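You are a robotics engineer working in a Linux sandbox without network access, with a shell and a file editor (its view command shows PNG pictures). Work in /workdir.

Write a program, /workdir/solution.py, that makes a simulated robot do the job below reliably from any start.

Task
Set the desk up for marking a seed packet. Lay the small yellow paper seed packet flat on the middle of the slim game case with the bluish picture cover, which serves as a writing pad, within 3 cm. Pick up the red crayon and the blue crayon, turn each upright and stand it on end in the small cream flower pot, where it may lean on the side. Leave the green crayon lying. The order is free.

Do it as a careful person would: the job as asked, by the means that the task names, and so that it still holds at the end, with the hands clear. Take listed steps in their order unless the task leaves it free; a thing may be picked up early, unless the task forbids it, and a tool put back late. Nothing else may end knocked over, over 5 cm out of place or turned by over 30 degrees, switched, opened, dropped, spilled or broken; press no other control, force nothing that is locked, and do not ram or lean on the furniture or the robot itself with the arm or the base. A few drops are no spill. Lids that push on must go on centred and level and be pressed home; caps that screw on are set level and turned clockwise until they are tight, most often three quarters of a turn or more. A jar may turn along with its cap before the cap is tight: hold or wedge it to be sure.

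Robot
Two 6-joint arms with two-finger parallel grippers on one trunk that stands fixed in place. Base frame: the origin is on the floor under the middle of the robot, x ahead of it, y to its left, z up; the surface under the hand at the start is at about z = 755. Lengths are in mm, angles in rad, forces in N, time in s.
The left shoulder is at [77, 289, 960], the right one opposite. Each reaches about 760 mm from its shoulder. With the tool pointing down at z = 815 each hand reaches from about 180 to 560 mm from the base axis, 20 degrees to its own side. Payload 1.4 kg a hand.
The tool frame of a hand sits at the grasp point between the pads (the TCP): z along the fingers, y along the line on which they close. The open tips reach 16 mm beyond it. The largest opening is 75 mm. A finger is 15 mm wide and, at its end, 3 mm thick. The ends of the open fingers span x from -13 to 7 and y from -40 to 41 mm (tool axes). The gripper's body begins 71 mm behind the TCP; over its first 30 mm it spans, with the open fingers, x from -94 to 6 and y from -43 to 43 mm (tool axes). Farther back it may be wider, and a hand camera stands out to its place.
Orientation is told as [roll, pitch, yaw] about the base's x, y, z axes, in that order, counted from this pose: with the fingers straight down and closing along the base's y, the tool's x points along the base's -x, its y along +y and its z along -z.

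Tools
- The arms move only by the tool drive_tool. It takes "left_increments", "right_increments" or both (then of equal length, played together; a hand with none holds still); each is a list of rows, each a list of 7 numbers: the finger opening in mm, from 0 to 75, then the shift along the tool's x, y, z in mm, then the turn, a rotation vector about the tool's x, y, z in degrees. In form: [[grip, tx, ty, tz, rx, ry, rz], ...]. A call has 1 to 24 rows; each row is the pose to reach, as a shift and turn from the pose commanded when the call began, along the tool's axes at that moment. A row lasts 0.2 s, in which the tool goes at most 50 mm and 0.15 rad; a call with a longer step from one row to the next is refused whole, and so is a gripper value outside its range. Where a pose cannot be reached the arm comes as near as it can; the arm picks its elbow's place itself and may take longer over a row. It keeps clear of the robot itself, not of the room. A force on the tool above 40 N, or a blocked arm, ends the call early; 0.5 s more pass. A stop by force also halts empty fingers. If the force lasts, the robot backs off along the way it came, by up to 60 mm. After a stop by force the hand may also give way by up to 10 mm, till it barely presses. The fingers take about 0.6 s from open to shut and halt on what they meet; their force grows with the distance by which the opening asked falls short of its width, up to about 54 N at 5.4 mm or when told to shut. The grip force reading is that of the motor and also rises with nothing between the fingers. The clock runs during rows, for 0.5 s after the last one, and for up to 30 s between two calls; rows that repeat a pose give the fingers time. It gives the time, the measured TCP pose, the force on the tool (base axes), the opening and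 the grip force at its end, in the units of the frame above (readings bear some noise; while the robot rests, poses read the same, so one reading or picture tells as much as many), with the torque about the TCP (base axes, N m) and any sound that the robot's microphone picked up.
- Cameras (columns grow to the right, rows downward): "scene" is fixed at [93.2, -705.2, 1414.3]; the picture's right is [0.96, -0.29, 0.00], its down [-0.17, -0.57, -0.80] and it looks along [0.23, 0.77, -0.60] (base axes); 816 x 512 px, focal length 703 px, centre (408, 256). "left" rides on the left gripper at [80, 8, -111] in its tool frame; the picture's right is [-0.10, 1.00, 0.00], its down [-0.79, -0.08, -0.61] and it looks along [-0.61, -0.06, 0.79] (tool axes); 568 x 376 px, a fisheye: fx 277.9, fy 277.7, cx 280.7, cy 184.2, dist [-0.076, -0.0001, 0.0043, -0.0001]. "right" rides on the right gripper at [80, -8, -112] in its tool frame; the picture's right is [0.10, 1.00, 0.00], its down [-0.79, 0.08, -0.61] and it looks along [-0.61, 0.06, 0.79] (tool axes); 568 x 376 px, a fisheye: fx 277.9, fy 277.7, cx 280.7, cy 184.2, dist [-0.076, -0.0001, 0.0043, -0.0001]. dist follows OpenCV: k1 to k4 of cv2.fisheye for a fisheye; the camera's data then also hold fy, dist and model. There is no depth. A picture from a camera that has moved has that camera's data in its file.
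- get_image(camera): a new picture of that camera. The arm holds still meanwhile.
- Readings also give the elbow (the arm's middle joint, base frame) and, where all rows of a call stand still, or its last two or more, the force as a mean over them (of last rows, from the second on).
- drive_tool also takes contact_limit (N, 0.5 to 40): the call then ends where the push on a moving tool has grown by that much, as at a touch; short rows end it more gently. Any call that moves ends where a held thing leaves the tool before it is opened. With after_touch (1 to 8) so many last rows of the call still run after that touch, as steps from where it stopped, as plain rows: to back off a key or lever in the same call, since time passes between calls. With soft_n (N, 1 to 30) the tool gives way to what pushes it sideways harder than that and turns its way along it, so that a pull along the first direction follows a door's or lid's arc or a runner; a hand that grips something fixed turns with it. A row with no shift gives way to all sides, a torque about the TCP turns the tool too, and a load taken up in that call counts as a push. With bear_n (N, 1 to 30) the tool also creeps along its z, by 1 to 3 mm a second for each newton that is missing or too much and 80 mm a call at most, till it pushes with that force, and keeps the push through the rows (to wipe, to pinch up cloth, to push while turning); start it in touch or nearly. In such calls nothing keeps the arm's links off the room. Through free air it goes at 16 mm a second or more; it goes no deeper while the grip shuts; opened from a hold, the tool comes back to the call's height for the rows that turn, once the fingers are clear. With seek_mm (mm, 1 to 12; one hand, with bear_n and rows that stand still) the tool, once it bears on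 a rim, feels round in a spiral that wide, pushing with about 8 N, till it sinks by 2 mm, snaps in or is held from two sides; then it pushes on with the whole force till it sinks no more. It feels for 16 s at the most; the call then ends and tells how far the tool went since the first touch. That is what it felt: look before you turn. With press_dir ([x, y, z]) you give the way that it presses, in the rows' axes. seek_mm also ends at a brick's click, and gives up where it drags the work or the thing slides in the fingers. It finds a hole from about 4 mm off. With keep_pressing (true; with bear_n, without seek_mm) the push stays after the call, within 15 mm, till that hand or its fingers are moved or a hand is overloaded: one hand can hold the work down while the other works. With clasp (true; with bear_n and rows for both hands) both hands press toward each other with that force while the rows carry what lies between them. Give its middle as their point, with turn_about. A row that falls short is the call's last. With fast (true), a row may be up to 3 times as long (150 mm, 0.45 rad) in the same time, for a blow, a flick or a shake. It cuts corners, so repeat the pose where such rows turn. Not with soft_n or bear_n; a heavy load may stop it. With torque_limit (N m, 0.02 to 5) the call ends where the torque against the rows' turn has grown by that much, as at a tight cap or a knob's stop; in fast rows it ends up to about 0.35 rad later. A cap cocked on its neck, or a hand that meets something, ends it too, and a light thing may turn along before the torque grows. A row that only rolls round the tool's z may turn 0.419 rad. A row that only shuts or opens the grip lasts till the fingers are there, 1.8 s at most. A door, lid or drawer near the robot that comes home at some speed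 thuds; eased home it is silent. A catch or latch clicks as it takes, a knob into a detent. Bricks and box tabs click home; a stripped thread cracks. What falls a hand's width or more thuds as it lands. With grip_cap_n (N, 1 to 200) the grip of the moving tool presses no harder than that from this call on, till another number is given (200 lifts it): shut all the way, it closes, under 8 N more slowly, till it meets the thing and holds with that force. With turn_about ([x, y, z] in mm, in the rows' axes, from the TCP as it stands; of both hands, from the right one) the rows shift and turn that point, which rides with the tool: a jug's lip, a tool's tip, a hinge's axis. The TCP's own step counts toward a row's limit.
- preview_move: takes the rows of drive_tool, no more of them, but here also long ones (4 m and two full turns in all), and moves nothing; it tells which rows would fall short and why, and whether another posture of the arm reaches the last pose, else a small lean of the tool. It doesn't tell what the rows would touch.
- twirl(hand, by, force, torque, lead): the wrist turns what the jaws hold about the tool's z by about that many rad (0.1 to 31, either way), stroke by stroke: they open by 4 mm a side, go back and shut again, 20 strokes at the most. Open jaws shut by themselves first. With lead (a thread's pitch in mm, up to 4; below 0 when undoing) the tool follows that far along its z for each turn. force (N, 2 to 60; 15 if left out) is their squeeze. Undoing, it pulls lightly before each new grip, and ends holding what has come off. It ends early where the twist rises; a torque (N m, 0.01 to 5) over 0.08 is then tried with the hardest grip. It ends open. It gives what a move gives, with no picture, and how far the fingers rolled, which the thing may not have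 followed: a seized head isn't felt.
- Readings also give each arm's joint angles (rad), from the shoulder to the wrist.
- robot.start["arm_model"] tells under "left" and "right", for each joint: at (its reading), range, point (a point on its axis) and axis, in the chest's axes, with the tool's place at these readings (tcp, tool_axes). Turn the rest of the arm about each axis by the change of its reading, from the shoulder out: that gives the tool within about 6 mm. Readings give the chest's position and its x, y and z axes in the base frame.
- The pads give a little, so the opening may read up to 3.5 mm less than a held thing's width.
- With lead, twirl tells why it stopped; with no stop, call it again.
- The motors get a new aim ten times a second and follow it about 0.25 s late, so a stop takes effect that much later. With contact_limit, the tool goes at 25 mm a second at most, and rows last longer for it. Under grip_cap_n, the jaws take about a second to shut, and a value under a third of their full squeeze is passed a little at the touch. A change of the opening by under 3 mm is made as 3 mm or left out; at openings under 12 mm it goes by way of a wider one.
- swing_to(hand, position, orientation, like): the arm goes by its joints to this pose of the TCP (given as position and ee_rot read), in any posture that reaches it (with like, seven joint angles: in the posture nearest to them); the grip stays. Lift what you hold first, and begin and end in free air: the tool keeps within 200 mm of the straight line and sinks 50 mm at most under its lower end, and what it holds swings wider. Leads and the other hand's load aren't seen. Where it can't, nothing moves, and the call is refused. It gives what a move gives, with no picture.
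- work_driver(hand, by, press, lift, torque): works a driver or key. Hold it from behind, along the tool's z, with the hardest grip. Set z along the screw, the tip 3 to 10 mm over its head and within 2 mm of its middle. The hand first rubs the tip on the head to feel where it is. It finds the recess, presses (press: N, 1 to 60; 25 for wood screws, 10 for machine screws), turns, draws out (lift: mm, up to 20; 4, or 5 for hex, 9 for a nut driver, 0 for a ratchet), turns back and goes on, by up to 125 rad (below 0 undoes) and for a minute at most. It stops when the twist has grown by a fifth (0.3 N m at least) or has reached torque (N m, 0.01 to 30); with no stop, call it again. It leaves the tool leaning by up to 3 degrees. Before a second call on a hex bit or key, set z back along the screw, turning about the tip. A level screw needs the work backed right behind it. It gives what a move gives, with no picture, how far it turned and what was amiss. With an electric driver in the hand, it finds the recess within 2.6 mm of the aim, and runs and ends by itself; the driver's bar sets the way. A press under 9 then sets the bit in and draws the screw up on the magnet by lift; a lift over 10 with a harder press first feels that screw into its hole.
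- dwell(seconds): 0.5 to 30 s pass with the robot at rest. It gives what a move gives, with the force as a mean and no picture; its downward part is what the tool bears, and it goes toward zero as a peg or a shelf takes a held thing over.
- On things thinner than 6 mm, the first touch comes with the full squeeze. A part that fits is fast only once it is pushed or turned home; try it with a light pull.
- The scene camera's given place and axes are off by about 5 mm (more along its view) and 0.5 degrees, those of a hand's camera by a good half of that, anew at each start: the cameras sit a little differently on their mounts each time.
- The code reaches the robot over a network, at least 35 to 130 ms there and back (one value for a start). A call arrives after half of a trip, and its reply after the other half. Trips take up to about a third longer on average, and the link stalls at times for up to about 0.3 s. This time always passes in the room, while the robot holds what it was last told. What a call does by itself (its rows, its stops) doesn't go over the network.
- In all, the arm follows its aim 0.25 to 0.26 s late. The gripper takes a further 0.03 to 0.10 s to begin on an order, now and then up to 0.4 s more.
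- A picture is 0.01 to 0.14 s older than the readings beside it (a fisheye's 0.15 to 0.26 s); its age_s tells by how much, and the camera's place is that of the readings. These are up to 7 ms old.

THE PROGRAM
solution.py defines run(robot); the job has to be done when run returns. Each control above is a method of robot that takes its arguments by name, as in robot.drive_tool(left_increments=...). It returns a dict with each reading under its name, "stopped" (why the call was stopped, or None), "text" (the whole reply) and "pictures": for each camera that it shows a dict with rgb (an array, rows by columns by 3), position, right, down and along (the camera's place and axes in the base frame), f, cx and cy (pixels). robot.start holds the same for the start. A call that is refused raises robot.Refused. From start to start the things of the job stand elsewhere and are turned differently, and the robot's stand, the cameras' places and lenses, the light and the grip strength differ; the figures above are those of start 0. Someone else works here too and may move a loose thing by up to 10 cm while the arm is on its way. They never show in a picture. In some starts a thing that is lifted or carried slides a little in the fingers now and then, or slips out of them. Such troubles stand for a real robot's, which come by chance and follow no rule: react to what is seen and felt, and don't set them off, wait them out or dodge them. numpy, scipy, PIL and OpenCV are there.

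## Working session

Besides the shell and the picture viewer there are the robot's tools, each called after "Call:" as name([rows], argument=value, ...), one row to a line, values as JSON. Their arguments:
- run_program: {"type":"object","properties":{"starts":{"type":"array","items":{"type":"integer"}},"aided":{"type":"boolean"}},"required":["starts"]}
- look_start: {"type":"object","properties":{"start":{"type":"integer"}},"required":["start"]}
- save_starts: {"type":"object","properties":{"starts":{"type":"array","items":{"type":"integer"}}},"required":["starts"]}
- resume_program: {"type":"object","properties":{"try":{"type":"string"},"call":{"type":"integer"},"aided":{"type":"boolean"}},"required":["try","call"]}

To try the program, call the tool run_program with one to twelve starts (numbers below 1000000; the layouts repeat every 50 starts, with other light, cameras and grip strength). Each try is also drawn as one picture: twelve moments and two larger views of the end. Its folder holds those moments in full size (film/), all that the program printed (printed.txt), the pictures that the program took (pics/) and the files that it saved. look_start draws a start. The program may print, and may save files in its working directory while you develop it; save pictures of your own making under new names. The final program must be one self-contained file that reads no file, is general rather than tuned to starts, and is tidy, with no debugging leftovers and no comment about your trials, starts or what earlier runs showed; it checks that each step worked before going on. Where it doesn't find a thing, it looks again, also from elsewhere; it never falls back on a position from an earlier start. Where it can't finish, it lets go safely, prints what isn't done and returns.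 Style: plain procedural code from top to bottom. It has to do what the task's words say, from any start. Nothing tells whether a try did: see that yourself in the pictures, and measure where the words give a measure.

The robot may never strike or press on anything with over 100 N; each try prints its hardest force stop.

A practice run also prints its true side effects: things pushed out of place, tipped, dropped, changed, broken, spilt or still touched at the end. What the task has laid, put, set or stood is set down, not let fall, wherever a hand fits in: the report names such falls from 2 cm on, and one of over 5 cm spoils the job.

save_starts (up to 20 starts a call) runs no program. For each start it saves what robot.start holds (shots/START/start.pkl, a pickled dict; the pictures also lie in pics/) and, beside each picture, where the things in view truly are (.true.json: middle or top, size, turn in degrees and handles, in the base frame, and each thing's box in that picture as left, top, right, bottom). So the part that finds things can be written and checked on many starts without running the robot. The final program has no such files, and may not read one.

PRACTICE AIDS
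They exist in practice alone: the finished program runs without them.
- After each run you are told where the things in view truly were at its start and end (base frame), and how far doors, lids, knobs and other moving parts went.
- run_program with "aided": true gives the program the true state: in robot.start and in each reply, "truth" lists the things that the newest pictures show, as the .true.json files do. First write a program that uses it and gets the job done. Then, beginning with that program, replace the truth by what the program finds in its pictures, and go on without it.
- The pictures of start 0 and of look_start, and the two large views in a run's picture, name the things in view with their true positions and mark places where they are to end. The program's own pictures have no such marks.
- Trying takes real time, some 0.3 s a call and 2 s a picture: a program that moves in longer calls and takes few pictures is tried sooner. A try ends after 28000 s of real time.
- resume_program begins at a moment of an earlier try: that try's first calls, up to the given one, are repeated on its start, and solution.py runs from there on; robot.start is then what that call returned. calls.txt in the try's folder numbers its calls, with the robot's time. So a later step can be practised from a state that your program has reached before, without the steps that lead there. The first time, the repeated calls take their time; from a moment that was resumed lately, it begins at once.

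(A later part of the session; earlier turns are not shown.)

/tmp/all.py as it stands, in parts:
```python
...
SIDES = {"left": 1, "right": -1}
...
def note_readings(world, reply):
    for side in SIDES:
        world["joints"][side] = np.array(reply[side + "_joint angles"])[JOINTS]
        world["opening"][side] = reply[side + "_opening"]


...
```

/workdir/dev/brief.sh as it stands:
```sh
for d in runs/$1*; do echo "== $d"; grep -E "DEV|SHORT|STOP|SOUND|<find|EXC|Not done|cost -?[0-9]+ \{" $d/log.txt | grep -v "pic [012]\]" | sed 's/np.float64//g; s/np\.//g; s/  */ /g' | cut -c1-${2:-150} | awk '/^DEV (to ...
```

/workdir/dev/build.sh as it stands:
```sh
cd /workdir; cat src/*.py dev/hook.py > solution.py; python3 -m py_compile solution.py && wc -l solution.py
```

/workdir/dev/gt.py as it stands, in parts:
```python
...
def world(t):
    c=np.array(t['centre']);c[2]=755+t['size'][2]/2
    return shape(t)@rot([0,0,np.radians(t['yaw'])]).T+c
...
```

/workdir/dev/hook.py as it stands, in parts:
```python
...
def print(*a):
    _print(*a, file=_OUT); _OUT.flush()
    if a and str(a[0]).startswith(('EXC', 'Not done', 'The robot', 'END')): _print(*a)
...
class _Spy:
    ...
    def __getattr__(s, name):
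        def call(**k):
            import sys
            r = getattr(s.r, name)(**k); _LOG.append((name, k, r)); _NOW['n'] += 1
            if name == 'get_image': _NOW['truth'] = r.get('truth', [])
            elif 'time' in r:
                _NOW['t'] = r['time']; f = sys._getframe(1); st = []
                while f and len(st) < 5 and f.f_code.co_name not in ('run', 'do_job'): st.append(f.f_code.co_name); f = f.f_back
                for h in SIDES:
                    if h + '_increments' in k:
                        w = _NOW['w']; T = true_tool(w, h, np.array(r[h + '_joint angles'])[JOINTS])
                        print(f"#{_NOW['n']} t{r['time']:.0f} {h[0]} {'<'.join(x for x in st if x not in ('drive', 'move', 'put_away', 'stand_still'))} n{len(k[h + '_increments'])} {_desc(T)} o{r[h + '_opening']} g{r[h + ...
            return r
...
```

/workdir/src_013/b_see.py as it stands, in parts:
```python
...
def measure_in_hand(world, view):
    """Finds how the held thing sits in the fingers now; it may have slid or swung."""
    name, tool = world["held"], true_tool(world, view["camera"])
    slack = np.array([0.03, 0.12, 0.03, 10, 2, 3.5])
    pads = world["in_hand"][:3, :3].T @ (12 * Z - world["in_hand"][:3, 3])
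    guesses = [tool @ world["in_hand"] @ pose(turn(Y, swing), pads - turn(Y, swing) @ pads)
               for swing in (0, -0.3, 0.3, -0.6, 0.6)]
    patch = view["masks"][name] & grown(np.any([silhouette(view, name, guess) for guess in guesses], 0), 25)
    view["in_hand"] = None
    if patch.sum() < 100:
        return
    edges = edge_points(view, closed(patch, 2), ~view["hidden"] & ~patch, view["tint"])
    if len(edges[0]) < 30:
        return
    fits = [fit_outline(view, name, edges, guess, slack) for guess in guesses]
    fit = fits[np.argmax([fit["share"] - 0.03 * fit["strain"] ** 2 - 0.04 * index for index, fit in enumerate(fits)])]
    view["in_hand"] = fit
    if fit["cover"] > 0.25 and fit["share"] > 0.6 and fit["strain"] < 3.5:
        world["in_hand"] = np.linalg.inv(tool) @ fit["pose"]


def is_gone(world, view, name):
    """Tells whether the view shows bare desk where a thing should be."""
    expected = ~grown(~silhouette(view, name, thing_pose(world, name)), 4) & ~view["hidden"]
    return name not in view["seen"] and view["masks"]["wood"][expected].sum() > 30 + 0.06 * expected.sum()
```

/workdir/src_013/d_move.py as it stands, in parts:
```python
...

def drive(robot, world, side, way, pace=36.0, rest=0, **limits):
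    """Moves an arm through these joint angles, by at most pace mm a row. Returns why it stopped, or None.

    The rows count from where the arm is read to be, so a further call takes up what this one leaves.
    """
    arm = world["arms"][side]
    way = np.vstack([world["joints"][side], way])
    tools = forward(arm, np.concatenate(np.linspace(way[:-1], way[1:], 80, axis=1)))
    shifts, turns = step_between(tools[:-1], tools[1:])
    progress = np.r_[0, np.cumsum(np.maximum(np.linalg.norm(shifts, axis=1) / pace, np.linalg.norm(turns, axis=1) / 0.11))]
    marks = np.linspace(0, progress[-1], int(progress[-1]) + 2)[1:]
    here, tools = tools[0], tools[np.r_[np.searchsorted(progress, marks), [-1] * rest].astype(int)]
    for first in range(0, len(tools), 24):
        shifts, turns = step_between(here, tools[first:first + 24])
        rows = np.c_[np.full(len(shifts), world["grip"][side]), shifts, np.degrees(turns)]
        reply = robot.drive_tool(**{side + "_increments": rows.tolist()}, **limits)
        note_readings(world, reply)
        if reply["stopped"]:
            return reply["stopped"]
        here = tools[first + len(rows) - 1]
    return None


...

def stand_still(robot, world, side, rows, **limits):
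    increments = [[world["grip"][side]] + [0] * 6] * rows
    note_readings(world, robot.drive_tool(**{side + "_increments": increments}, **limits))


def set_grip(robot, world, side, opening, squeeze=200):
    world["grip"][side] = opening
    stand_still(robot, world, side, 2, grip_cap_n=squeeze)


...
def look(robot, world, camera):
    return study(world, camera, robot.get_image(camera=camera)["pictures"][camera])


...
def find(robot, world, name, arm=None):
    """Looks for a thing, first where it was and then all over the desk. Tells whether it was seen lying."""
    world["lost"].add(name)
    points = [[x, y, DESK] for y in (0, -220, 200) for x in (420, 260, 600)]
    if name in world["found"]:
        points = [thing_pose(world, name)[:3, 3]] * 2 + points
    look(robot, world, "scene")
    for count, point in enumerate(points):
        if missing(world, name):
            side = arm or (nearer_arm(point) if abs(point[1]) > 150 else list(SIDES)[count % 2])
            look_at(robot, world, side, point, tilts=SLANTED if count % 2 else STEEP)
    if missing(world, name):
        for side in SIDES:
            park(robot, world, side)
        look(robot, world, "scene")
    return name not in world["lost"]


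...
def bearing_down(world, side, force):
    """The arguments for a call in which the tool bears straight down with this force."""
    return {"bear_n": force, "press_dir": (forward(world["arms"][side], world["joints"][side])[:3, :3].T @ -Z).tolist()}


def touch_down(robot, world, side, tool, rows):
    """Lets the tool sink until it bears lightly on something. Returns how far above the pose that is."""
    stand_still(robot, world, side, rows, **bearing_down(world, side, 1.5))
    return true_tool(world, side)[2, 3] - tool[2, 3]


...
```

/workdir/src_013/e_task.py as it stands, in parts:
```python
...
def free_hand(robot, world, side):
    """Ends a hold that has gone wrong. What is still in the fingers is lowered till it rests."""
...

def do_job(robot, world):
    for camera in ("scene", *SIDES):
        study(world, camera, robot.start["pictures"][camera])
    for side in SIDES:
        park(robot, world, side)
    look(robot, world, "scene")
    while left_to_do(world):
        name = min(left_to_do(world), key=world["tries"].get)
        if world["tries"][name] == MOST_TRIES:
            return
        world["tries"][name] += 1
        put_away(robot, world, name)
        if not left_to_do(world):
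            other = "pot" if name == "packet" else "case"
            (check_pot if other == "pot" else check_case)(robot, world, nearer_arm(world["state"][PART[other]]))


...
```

```bash
cd /workdir; python3 - <<'E'
def rep(p,a,b):
    s=open(p).read(); assert s.count(a)==1,(p,a,s.count(a)); open(p,'w').write(s.replace(a,b))
rep('src/b_see.py',"for swing in (0, -0.3, 0.3, -0.6, 0.6)]","for swing in (0, -0.6, 0.6)]")
rep('src/b_see.py','''    fit = fits[np.argmax([fit["share"] - 0.03 * fit["strain"] ** 2 - 0.04 * index for index, fit in enumerate(fits)])]
''','''    fit = max(fits, key=lambda fit: fit["share"] - 0.03 * fit["strain"] ** 2 + 0.15 * (fit is fits[0]))
''')
rep('src/d_move.py','''def drive(robot, world, side, way''','''def send_rows(robot, world, side, steps, **limits):
    """Sends an arm its shifts and turns. Returns why it stopped or was refused, or None."""
    rows = np.c_[np.full(len(steps), world["grip"][side]), steps].tolist()
    try:
        reply = robot.drive_tool(**{side + "_increments": rows}, **limits)
    except robot.Refused as refusal:
        return str(refusal)
    note_readings(world, reply)
    return reply["stopped"]


def drive(robot, world, side, way''')
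rep('src/d_move.py','''        rows = np.c_[np.full(len(shifts), world["grip"][side]), shifts, np.degrees(turns)]
        reply = robot.drive_tool(**{side + "_increments": rows.tolist()}, **limits)
        note_readings(world, reply)
        if reply["stopped"]:
            return reply["stopped"]
        here = tools[first + len(rows) - 1]
''','''        stopped = send_rows(robot, world, side, np.c_[shifts, np.degrees(turns)], **limits)
        if stopped:
            return stopped
        here = tools[first + len(shifts) - 1]
''')
rep('src/d_move.py','''def stand_still(robot, world, side, rows, **limits):
    increments = [[world["grip"][side]] + [0] * 6] * rows
    note_readings(world, robot.drive_tool(**{side + "_increments": increments}, **limits))


''','')
rep('src/d_move.py',"stand_still(robot, world, side, 2, grip_cap_n=squeeze)","send_rows(robot, world, side, np.zeros((2, 6)), grip_cap_n=squeeze)")
rep('src/d_move.py',"stand_still(robot, world, side, rows, **bearing_down(world, side, 1.5))","send_rows(robot, world, side, np.zeros((rows, 6)), **bearing_down(world, side, 1.5))")
rep('src/e_task.py','''        look(robot, world, "scene")
        view = look(robot, world, side)
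        measure_in_hand(world, view)
        confirmed = goal in view["seen"] or confirmed and not is_gone(world, view, goal) \\
''','''        confirmed |= goal in look(robot, world, "scene")["seen"] and goal == "case"
        view = look(robot, world, side)
        measure_in_hand(world, view)
        confirmed = goal in view["seen"] or confirmed and not is_gone(world, view, goal) \\
''')
rep('src/e_task.py','''    try:
        do_job(robot, world)
    except robot.Refused as refusal:
        print("The robot refused a move:", refusal)
        for side in SIDES:
            if world["grip"][side] == 0:
                free_hand(robot, world, side)
''','''    do_job(robot, world)
''')
rep('dev/hook.py',"            r = getattr(s.r, name)(**k); _LOG","            try: r = getattr(s.r, name)(**k)\n            except s.Refused as e: print('The robot refused', e); raise\n            _LOG")
rep('dev/hook.py',"'stand_still'","'send_rows'")
rep('dev/brief.sh',"EXC|Not done","EXC|refused|Not done")
E
grep -n stand_still src/*.py; sh dev/build.sh
```

```text
1312 solution.py
```

Call:
run_program(starts=[15,22,23,24,25,26,27], aided=true)

```text
start 15: the program ran to its end; ended at 166 s after 115 calls; force stops 0; side effects: none; picture: runs/015_start15/film.png
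truly, at the start (base frame, mm): seed packet middle [469.0, -159.0, 757.0], turned -159.0 degrees; game case middle [596.0, -66.0, 762.0], turned 91.0 degrees; crayon middle [368.0, -35.0, 759.0], turned 176.0 degrees; old pot top [529.0, 91.0, 759.0], turned 177.0 degrees; crayon middle [223.0, 20.0, 759.0], turned -62.0 degrees; crayon middle [322.0, 180.0, 759.0], turned -180.0 degrees; flower pot middle [529.0, 91.0, 787.0], turned 177.0 degrees; blank photo card middle [300.0, -360.0, 755.0], turned -90.0 degrees; expired card middle [300.0, -610.0, 755.0], turned -90.0 degrees; small sponge middle [240.0, 370.0, 771.0]; blank photo card middle [300.0, -270.0, 755.0], turned -90.0 degrees; expired card middle [300.0, -700.0, 755.0], turned -82.0 degrees; expired card middle [300.0, -790.0, 755.0], turned -74.0 degrees; photo printer print button middle [610.0, -435.0, 822.0], slid to -0.0 (shut 0.0, open 2.0); shredder switch middle [580.0, -778.0, 1002.0], slid to 0.0 (shut 0.0, open 14.0)
truly, at the end (base frame, mm): seed packet middle [603.0, -61.0, 771.0], turned -150.0 degrees; game case middle [594.0, -64.0, 762.0], turned 91.0 degrees; crayon middle [548.0, 103.0, 795.0], turned 30.0 degrees; old pot top [529.0, 91.0, 759.0], turned 177.0 degrees; crayon middle [528.0, 73.0, 794.0], turned -91.0 degrees; small sponge middle [240.0, 370.0, 771.0]; blank photo card middle [300.0, -360.0, 755.0], turned -90.0 degrees; blank photo card middle [300.0, -270.0, 755.0], turned -90.0 degrees; expired card middle [300.0, -610.0, 755.0], turned -90.0 degrees; expired card middle [300.0, -700.0, 755.0], turned -82.0 degrees; crayon middle [322.0, 180.0, 759.0], turned -180.0 degrees; photo printer print button middle [610.0, -435.0, 822.0], slid to -0.0 (shut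 0.0, open 2.0); expired card middle [300.0, -790.0, 755.0], turned -74.0 degrees; photo printer power button middle [610.0, -265.0, 822.0], slid to -0.0 (shut 0.0, open 2.0); desk lamp middle [560.0, 630.0, 983.0], turned -90.0 degrees; photo printer middle [595.0, -350.0, 787.0], turned -90.0 degrees
truly, parts that move: photo printer print button slides from 0 (shut) to 2 (open) mm: -0 at the start, -0 to -0 on the way, -0 at the end; shredder switch slides from 0 (shut) to 14 (open) mm: 0 at the start, 0 to 0 on the way, 0 at the end; photo printer power button slides from 0 (shut) to 2 (open) mm: -0 at the start, -0 to -0 on the way, -0 at the end; printer ribbon lid turns from 0 (shut) to 100 (open) degrees: -0 at the start, -0 to -0 on the way, -0 at the end; desk lamp switch slides from 0 (shut) to 2 (open) mm: -0 at the start, -0 to -0 on the way, -0 at the end
END {'red': 2, 'blue': 2, 'packet': 1} failed 0 cpu 12

start 22: the program ran to its end; ended at 152 s after 105 calls; force stops 0; side effects: none; picture: runs/015_start22/film.png
truly, at the start (base frame, mm): seed packet middle [288.0, -58.0, 757.0], turned 155.0 degrees; game case middle [616.0, -29.0, 762.0], turned 177.0 degrees; crayon middle [343.0, 28.0, 759.0], turned -144.0 degrees; old pot top [489.0, 161.0, 759.0], turned -6.0 degrees; crayon middle [248.0, 54.0, 759.0], turned -64.0 degrees; blank photo card middle [300.0, -220.0, 755.0], turned -90.0 degrees; crayon middle [322.0, 230.0, 759.0], turned -180.0 degrees; blank photo card middle [300.0, -310.0, 755.0], turned -90.0 degrees; flower pot middle [489.0, 161.0, 787.0], turned -6.0 degrees; small sponge middle [240.0, 420.0, 771.0]; photo printer power button middle [610.0, -215.0, 822.0], slid to -0.0 (shut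 0.0, open 2.0); photo printer middle [595.0, -300.0, 787.0], turned -90.0 degrees; printer ribbon lid middle [674.0, -300.0, 831.0], turned to -0.0 degrees (shut 0.0, open 100.0); used ribbon cartridge middle [672.0, -300.0, 810.0], turned -90.0 degrees; photo printer print button middle [610.0, -385.0, 822.0], slid to -0.0 (shut 0.0, open 2.0)
truly, at the end (base frame, mm): seed packet middle [616.0, -27.0, 771.0], turned 44.0 degrees; game case middle [615.0, -23.0, 762.0], turned 176.0 degrees; crayon middle [489.0, 140.0, 795.0], turned -89.0 degrees; old pot top [489.0, 161.0, 759.0], turned -6.0 degrees; crayon middle [505.0, 177.0, 795.0], turned 47.0 degrees; small sponge middle [240.0, 420.0, 771.0]; expired card middle [300.0, -560.0, 755.0], turned -90.0 degrees; blank photo card middle [300.0, -310.0, 755.0], turned -90.0 degrees; expired card middle [300.0, -650.0, 755.0], turned -82.0 degrees; crayon middle [322.0, 230.0, 759.0], turned -180.0 degrees; blank photo card middle [300.0, -220.0, 755.0], turned -90.0 degrees; expired card middle [300.0, -740.0, 755.0], turned -74.0 degrees; photo printer print button middle [610.0, -385.0, 822.0], slid to -0.0 (shut 0.0, open 2.0); flower pot middle [489.0, 161.0, 787.0], turned -6.0 degrees; shredder switch middle [580.0, -728.0, 1002.0], slid to 0.0 (shut 0.0, open 14.0); photos drawer middle [380.0, -620.0, 613.0], slid to 0.0 (shut 0.0, open 351.0)
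truly, parts that move: photo printer power button slides from 0 (shut) to 2 (open) mm: -0 at the start, -0 to -0 on the way, -0 at the end; printer ribbon lid turns from 0 (shut) to 100 (open) degrees: -0 at the start, -0 to -0 on the way, -0 at the end; photo printer print button slides from 0 (shut) to 2 (open) mm: -0 at the start, -0 to -0 on the way, -0 at the end; shredder switch slides from 0 (shut) to 14 (open) mm: 0 at the start, 0 to 0 on the way, 0 at the end; photos drawer slides from 0 (shut) to 351 (open) mm: 0 at the start, 0 to 0 on the way, 0 at the end
END {'red': 1, 'blue': 1, 'packet': 2} failed 0 cpu 10

start 23: the program ran to its end; ended at 155 s after 115 calls; force stops 0; side effects: none; picture: runs/015_start23/film.png
truly, at the start (base frame, mm): seed packet middle [313.0, -80.0, 757.0], turned -64.0 degrees; game case middle [581.0, -79.0, 762.0], turned 92.0 degrees; crayon middle [390.0, -83.0, 759.0], turned 101.0 degrees; crayon middle [365.0, 279.0, 759.0], turned -136.0 degrees; blank photo card middle [350.0, -220.0, 755.0], turned -90.0 degrees; crayon middle [372.0, 230.0, 759.0], turned -180.0 degrees; blank photo card middle [350.0, -310.0, 755.0], turned -90.0 degrees; flower pot middle [568.0, 95.0, 787.0], turned 25.0 degrees; small sponge middle [290.0, 420.0, 771.0]
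truly, at the end (base frame, mm): seed packet middle [590.0, -81.0, 771.0], turned -45.0 degrees; game case middle [584.0, -81.0, 762.0], turned 92.0 degrees; crayon middle [586.0, 115.0, 796.0], turned 61.0 degrees; old pot top [570.0, 96.0, 759.0], turned 25.0 degrees; crayon middle [583.0, 79.0, 795.0], turned -60.0 degrees; small sponge middle [290.0, 420.0, 771.0]; expired card middle [350.0, -560.0, 755.0], turned -90.0 degrees; blank photo card middle [350.0, -310.0, 755.0], turned -90.0 degrees; expired card middle [350.0, -650.0, 755.0], turned -82.0 degrees; blank photo card middle [350.0, -220.0, 755.0], turned -90.0 degrees; crayon middle [372.0, 230.0, 759.0], turned -180.0 degrees; expired card middle [350.0, -740.0, 755.0], turned -74.0 degrees
truly, parts that move: printer ribbon lid turns from 0 (shut) to 100 (open) degrees: -0 at the start, -0 to -0 on the way, -0 at the end; photo printer print button slides from 0 (shut) to 2 (open) mm: -0 at the start, -0 to -0 on the way, -0 at the end; desk lamp switch slides from 0 (shut) to 2 (open) mm: -0 at the start, -0 to -0 on the way, -0 at the end; photo printer power button slides from 0 (shut) to 2 (open) mm: -0 at the start, -0 to -0 on the way, -0 at the end
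END {'red': 1, 'blue': 2, 'packet': 1} failed 0 cpu 12

start 24: the program ran to its end; ended at 128 s after 85 calls; force stops 0; side effects: none; picture: runs/015_start24/film.png
truly, at the start (base frame, mm): seed packet middle [360.0, -121.0, 757.0], turned -58.0 degrees; game case middle [607.0, -49.0, 762.0], turned 69.0 degrees; crayon middle [358.0, 75.0, 759.0], turned -70.0 degrees; old pot top [486.0, 133.0, 759.0], turned -73.0 degrees; crayon middle [252.0, 152.0, 759.0], turned -61.0 degrees; blank photo card middle [300.0, -220.0, 755.0], turned -90.0 degrees; crayon middle [323.0, 230.0, 759.0], turned 180.0 degrees; blank photo card middle [300.0, -310.0, 755.0], turned -90.0 degrees; flower pot middle [486.0, 133.0, 787.0], turned -73.0 degrees; photo printer power button middle [610.0, -215.0, 822.0], slid to -0.0 (shut 0.0, open 2.0); small sponge middle [240.0, 420.0, 771.0]; photo printer middle [595.0, -300.0, 787.0], turned -90.0 degrees; printer ribbon lid middle [674.0, -300.0, 831.0], turned to -0.0 degrees (shut 0.0, open 100.0); used ribbon cartridge middle [672.0, -300.0, 810.0], turned -90.0 degrees
truly, at the end (base frame, mm): seed packet middle [611.0, -50.0, 771.0], turned 15.0 degrees; game case middle [606.0, -49.0, 762.0], turned 69.0 degrees; crayon middle [502.0, 149.0, 795.0], turned 45.0 degrees; old pot top [486.0, 133.0, 759.0], turned -73.0 degrees; crayon middle [493.0, 111.0, 795.0], turned -75.0 degrees; small sponge middle [240.0, 420.0, 771.0]; expired card middle [300.0, -560.0, 755.0], turned -90.0 degrees; blank photo card middle [300.0, -310.0, 755.0], turned -90.0 degrees; crayon middle [323.0, 230.0, 759.0], turned 180.0 degrees; expired card middle [300.0, -650.0, 755.0], turned -82.0 degrees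; blank photo card middle [300.0, -220.0, 755.0], turned -90.0 degrees; expired card middle [300.0, -740.0, 755.0], turned -74.0 degrees; photo printer print button middle [610.0, -385.0, 822.0], slid to -0.0 (shut 0.0, open 2.0); flower pot middle [486.0, 133.0, 787.0], turned -73.0 degrees
truly, parts that move: photo printer power button slides from 0 (shut) to 2 (open) mm: -0 at the start, -0 to -0 on the way, -0 at the end; printer ribbon lid turns from 0 (shut) to 100 (open) degrees: -0 at the start, -0 to -0 on the way, -0 at the end; photo printer print button slides from 0 (shut) to 2 (open) mm: -0 at the start, -0 to -0 on the way, -0 at the end
END {'red': 1, 'blue': 1, 'packet': 1} failed 0 cpu 8

start 25: the program ran to its end; ended at 203 s after 131 calls; force stops 0; side effects: none; picture: runs/015_start25/film.png
truly, at the start (base frame, mm): seed packet middle [321.0, -127.0, 757.0], turned -155.0 degrees; game case middle [625.0, -123.0, 762.0], turned -87.0 degrees; crayon middle [344.0, -2.0, 759.0], turned -108.0 degrees; old pot top [500.0, 142.0, 759.0], turned 108.0 degrees; crayon middle [259.0, 20.0, 759.0], turned 56.0 degrees; crayon middle [372.0, 180.0, 759.0], turned -180.0 degrees; blank photo card middle [350.0, -270.0, 755.0], turned -90.0 degrees; flower pot middle [500.0, 142.0, 787.0], turned 108.0 degrees; blank photo card middle [350.0, -360.0, 755.0], turned -90.0 degrees; small sponge middle [290.0, 370.0, 771.0]; photo printer power button middle [660.0, -265.0, 822.0], slid to -0.0 (shut 0.0, open 2.0)
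truly, at the end (base frame, mm): seed packet middle [627.0, -124.0, 771.0], turned -150.0 degrees; game case middle [625.0, -123.0, 762.0], turned -87.0 degrees; crayon middle [518.0, 130.0, 795.0], turned -44.0 degrees; old pot top [501.0, 143.0, 759.0], turned 107.0 degrees; crayon middle [520.0, 155.0, 795.0], turned 23.0 degrees; small sponge middle [290.0, 370.0, 771.0]; blank photo card middle [350.0, -360.0, 755.0], turned -90.0 degrees; expired card middle [350.0, -610.0, 755.0], turned -90.0 degrees; blank photo card middle [350.0, -270.0, 755.0], turned -90.0 degrees; expired card middle [350.0, -700.0, 755.0], turned -82.0 degrees; crayon middle [372.0, 180.0, 759.0], turned -180.0 degrees; expired card middle [350.0, -790.0, 755.0], turned -74.0 degrees; photo printer print button middle [660.0, -435.0, 822.0], slid to -0.0 (shut 0.0, open 2.0); flower pot middle [501.0, 143.0, 787.0], turned 107.0 degrees
truly, parts that move: photo printer power button slides from 0 (shut) to 2 (open) mm: -0 at the start, -0 to -0 on the way, -0 at the end; printer ribbon lid turns from 0 (shut) to 100 (open) degrees: -0 at the start, -0 to -0 on the way, -0 at the end; photo printer print button slides from 0 (shut) to 2 (open) mm: -0 at the start, -0 to -0 on the way, -0 at the end
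END {'red': 3, 'blue': 1, 'packet': 2} failed 0 cpu 14

start 26: the program ran to its end; ended at 185 s after 127 calls; force stops 0; side effects: none; picture: runs/015_start26/film.png
truly, at the start (base frame, mm): seed packet middle [380.0, -86.0, 757.0], turned -80.0 degrees; game case middle [553.0, -59.0, 762.0], turned 179.0 degrees; crayon middle [253.0, -78.0, 759.0], turned 125.0 degrees; old pot top [462.0, 192.0, 759.0], turned 7.0 degrees; crayon middle [321.0, 182.0, 759.0], turned 171.0 degrees; crayon middle [322.0, 230.0, 759.0], turned -180.0 degrees; flower pot middle [462.0, 192.0, 787.0], turned 7.0 degrees; blank photo card middle [300.0, -220.0, 755.0], turned -90.0 degrees; small sponge middle [240.0, 420.0, 771.0]; blank photo card middle [300.0, -310.0, 755.0], turned -90.0 degrees; photo printer power button middle [610.0, -215.0, 822.0], slid to -0.0 (shut 0.0, open 2.0)
truly, at the end (base frame, mm): seed packet middle [552.0, -54.0, 771.0], turned -121.0 degrees; game case middle [551.0, -55.0, 762.0], turned 179.0 degrees; crayon middle [456.0, 172.0, 795.0], turned -108.0 degrees; old pot top [462.0, 192.0, 759.0], turned 7.0 degrees; crayon middle [479.0, 207.0, 795.0], turned 44.0 degrees; small sponge middle [240.0, 420.0, 771.0]; blank photo card middle [300.0, -310.0, 755.0], turned -90.0 degrees; expired card middle [300.0, -560.0, 755.0], turned -90.0 degrees; blank photo card middle [300.0, -220.0, 755.0], turned -90.0 degrees; crayon middle [322.0, 230.0, 759.0], turned -180.0 degrees; expired card middle [300.0, -650.0, 755.0], turned -82.0 degrees; flower pot middle [462.0, 192.0, 787.0], turned 7.0 degrees; expired card middle [300.0, -740.0, 755.0], turned -74.0 degrees; photos drawer middle [380.0, -620.0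, 613.0], slid to 0.0 (shut 0.0, open 351.0)
truly, parts that move: photo printer power button slides from 0 (shut) to 2 (open) mm: -0 at the start, -0 to -0 on the way, -0 at the end; photo printer print button slides from 0 (shut) to 2 (open) mm: -0 at the start, -0 to -0 on the way, -0 at the end; printer ribbon lid turns from 0 (shut) to 100 (open) degrees: -0 at the start, -0 to -0 on the way, -0 at the end; shredder switch slides from 0 (shut) to 14 (open) mm: 0 at the start, 0 to 0 on the way, 0 at the end; photos drawer slides from 0 (shut) to 351 (open) mm: 0 at the start, 0 to 0 on the way, 0 at the end
END {'red': 2, 'blue': 2, 'packet': 1} failed 0 cpu 13

start 27: the program ran to its end; ended at 161 s after 106 calls; force stops 0; side effects: none; picture: runs/015_start27/film.png
truly, at the start (base frame, mm): seed packet middle [380.0, -14.0, 757.0], turned -19.0 degrees; game case middle [575.0, -19.0, 762.0], turned 169.0 degrees; crayon middle [255.0, 100.0, 759.0], turned 49.0 degrees; old pot top [469.0, 160.0, 759.0], turned 178.0 degrees; crayon middle [313.0, 232.0, 759.0], turned -41.0 degrees; crayon middle [323.0, 280.0, 759.0], turned 180.0 degrees; blank photo card middle [300.0, -170.0, 755.0], turned -90.0 degrees; flower pot middle [469.0, 160.0, 787.0], turned 178.0 degrees; blank photo card middle [300.0, -260.0, 755.0], turned -90.0 degrees; small sponge middle [240.0, 470.0, 771.0]; photo printer power button middle [610.0, -165.0, 822.0], slid to -0.0 (shut 0.0, open 2.0); photo printer middle [595.0, -250.0, 787.0], turned -90.0 degrees; photo printer print button middle [610.0, -335.0, 822.0], slid to -0.0 (shut 0.0, open 2.0); printer ribbon lid middle [674.0, -250.0, 831.0], turned to -0.0 degrees (shut 0.0, open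 100.0); used ribbon cartridge middle [672.0, -250.0, 810.0], turned -90.0 degrees
truly, at the end (base frame, mm): seed packet middle [578.0, -20.0, 771.0], turned 15.0 degrees; game case middle [578.0, -19.0, 762.0], turned 169.0 degrees; crayon middle [489.0, 169.0, 795.0], turned 29.0 degrees; old pot top [469.0, 160.0, 759.0], turned 178.0 degrees; crayon middle [482.0, 139.0, 796.0], turned -60.0 degrees; small sponge middle [240.0, 470.0, 771.0]; expired card middle [300.0, -510.0, 755.0], turned -90.0 degrees; expired card middle [300.0, -600.0, 755.0], turned -82.0 degrees; crayon middle [323.0, 280.0, 759.0], turned 180.0 degrees; blank photo card middle [300.0, -260.0, 755.0], turned -90.0 degrees; expired card middle [300.0, -690.0, 755.0], turned -74.0 degrees; blank photo card middle [300.0, -170.0, 755.0], turned -90.0 degrees; shredder switch middle [580.0, -678.0, 1002.0], slid to 0.0 (shut 0.0, open 14.0); flower pot middle [469.0, 160.0, 787.0], turned 178.0 degrees; photo printer print button middle [610.0, -335.0, 822.0], slid to -0.0 (shut 0.0, open 2.0); photos drawer middle [380.0, -570.0, 613.0], slid to 0.0 (shut 0.0, open 351.0)
truly, parts that move: photo printer power button slides from 0 (shut) to 2 (open) mm: -0 at the start, -0 to -0 on the way, -0 at the end; photo printer print button slides from 0 (shut) to 2 (open) mm: -0 at the start, -0 to -0 on the way, -0 at the end; printer ribbon lid turns from 0 (shut) to 100 (open) degrees: -0 at the start, -0 to -0 on the way, -0 at the end; shredder switch slides from 0 (shut) to 14 (open) mm: 0 at the start, 0 to 0 on the way, 0 at the end; shredder bin slides from 0 (shut) to 120 (open) mm: 0 at the start, 0 to 0 on the way, 0 at the end; photos drawer slides from 0 (shut) to 351 (open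) mm: 0 at the start, 0 to 0 on the way, 0 at the end
END {'red': 1, 'blue': 2, 'packet': 1} failed 0 cpu 11
```

```bash
cd /workdir; sh dev/brief.sh 015 130; for d in runs/015*; do echo $d $(grep "TRUTH seed" $d/log.txt | sed 's/np.float64//g' | awk '{printf "%s ", $6}'); done
```

```text
== runs/015_start15
red left False [7.7 2. ] | touch -0.2 /-1.0 | lay -0.6
blue left True [0.2 inf]
 [pic 9] l pot0.45 red0.48 blu1.08 gre0.43 cas0.55 cost 2 {'blue'} [ 0.3 0.6 1.1 -0.2 0. -0.5]
packet right True [0.6 inf] | touch 2.8 /0.3 | lay 2.2
red left True [ 0. inf] | touch 0.8 /0.8 | pot -1.5
blue left True [0.2 inf] | touch 0.1 /0.0
 [pic 33] l pac0.99 cas0.60X cost 1 {'case'} [-0.4 -0.2 -0.2 0.1 -0.1 -0.1] | pot -3.1
== runs/015_start22
red left True [ 0. inf] | touch -1.3 /-0.4 | pot 0.8
blue left True [0.2 inf] | touch 1.5 /-0.1 | pot 3.2
packet left False [3.3 2.9] | touch 2.9 /-0.1 | lay 0.8
packet right True [0.8 inf] | touch 1.5 /-2.5 | lay 0.2
== runs/015_start23
red right True [0.7 inf] | touch -3.0 /-0.6 | pot 2.3
blue left False [3. 2.3] | touch -0.6 /0.7 | lay 1.1
packet left True [1.4 inf] | touch 2.1 /-0.7 | lay -0.4
blue left True [ 0. inf] | touch -1.3 /-0.0 | pot 0.1
== runs/015_start24
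red right True [0.1 inf] | touch 1.0 /-0.7 | pot -0.8
blue left True [ 0. inf] | touch 5.5 /-0.0 | pot 1.9
packet right True [0.8 inf] | touch 0.6 /4.0 | lay 0.2
== runs/015_start25
red left True [0.4 inf]
 [pic 5] s pot1.10 red0.89 blu0.88 gre1.12 pac0.66 cas1.00 cost 2 {'red'} 
blue left True [ 0. inf] | touch 4.3 /-3.4 | pot 0.0
packet right False [3.4 2.7] | touch 1.2 /0.6 | lay 0.2
red left False [6.6 2.2] | touch 2.8 /1.1 | lay 1.3
packet right True [0.6 inf] | touch -2.1 /-1.0 | lay -0.0
red left True [ 0. inf] | touch 1.5 /1.8 | pot 1.6
== runs/015_start26
red right False [inf 2.3] | touch -1.6 /0.9 | lay 0.6
blue left False [inf 2.1] | touch -0.9 /0.6 | lay -0.7
packet right True [0.3 inf] | touch -0.3 /-1.0 | lay -1.9
red left True [ 0. inf] | touch 2.7 /-1.2 | pot -1.3
blue left True [ 0. inf] | touch 0.3 /0.6 | pot 1.8
== runs/015_start27
red left True [ 0. inf] | touch -2.6 /-3.0
 [pic 8] l pot0.37 blu0.79 cas0.32 cost 13 {'blue'} [-2.1 -1.7 4.1 0.3 0.1 0.3] | pot -0.5
 [pic 10] l pot0.95 blu0.90 gre1.02 cost 3 {'blue'} [-3.3 -1.8 -1.7 -1.1 -0.1 -1. ]
blue left False [5.1 2.1] | touch -0.9 /-0.6 | lay -0.8
packet right True [0.6 inf] | touch 0.6 /0.0 | lay -2.1
blue left True [ 0. inf] | touch -1.4 /-2.1 | pot 3.0
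runs/015_start15 757.0) 783.0) 807.0) 787.0) 771.0)
runs/015_start22 757.0) 783.0) 786.0) 757.0) 771.0) 813.0) 795.0) 771.0)
runs/015_start23 757.0) 782.0) 813.0) 790.0) 771.0)
runs/015_start24 757.0) 783.0) 807.0) 798.0) 771.0)
runs/015_start25 757.0) 771.0) 792.0) 757.0) 773.0) 815.0) 792.0) 771.0)
runs/015_start26 757.0) 783.0) 811.0) 791.0) 771.0)
runs/015_start27 757.0) 785.0) 813.0) 794.0) 771.0)
```

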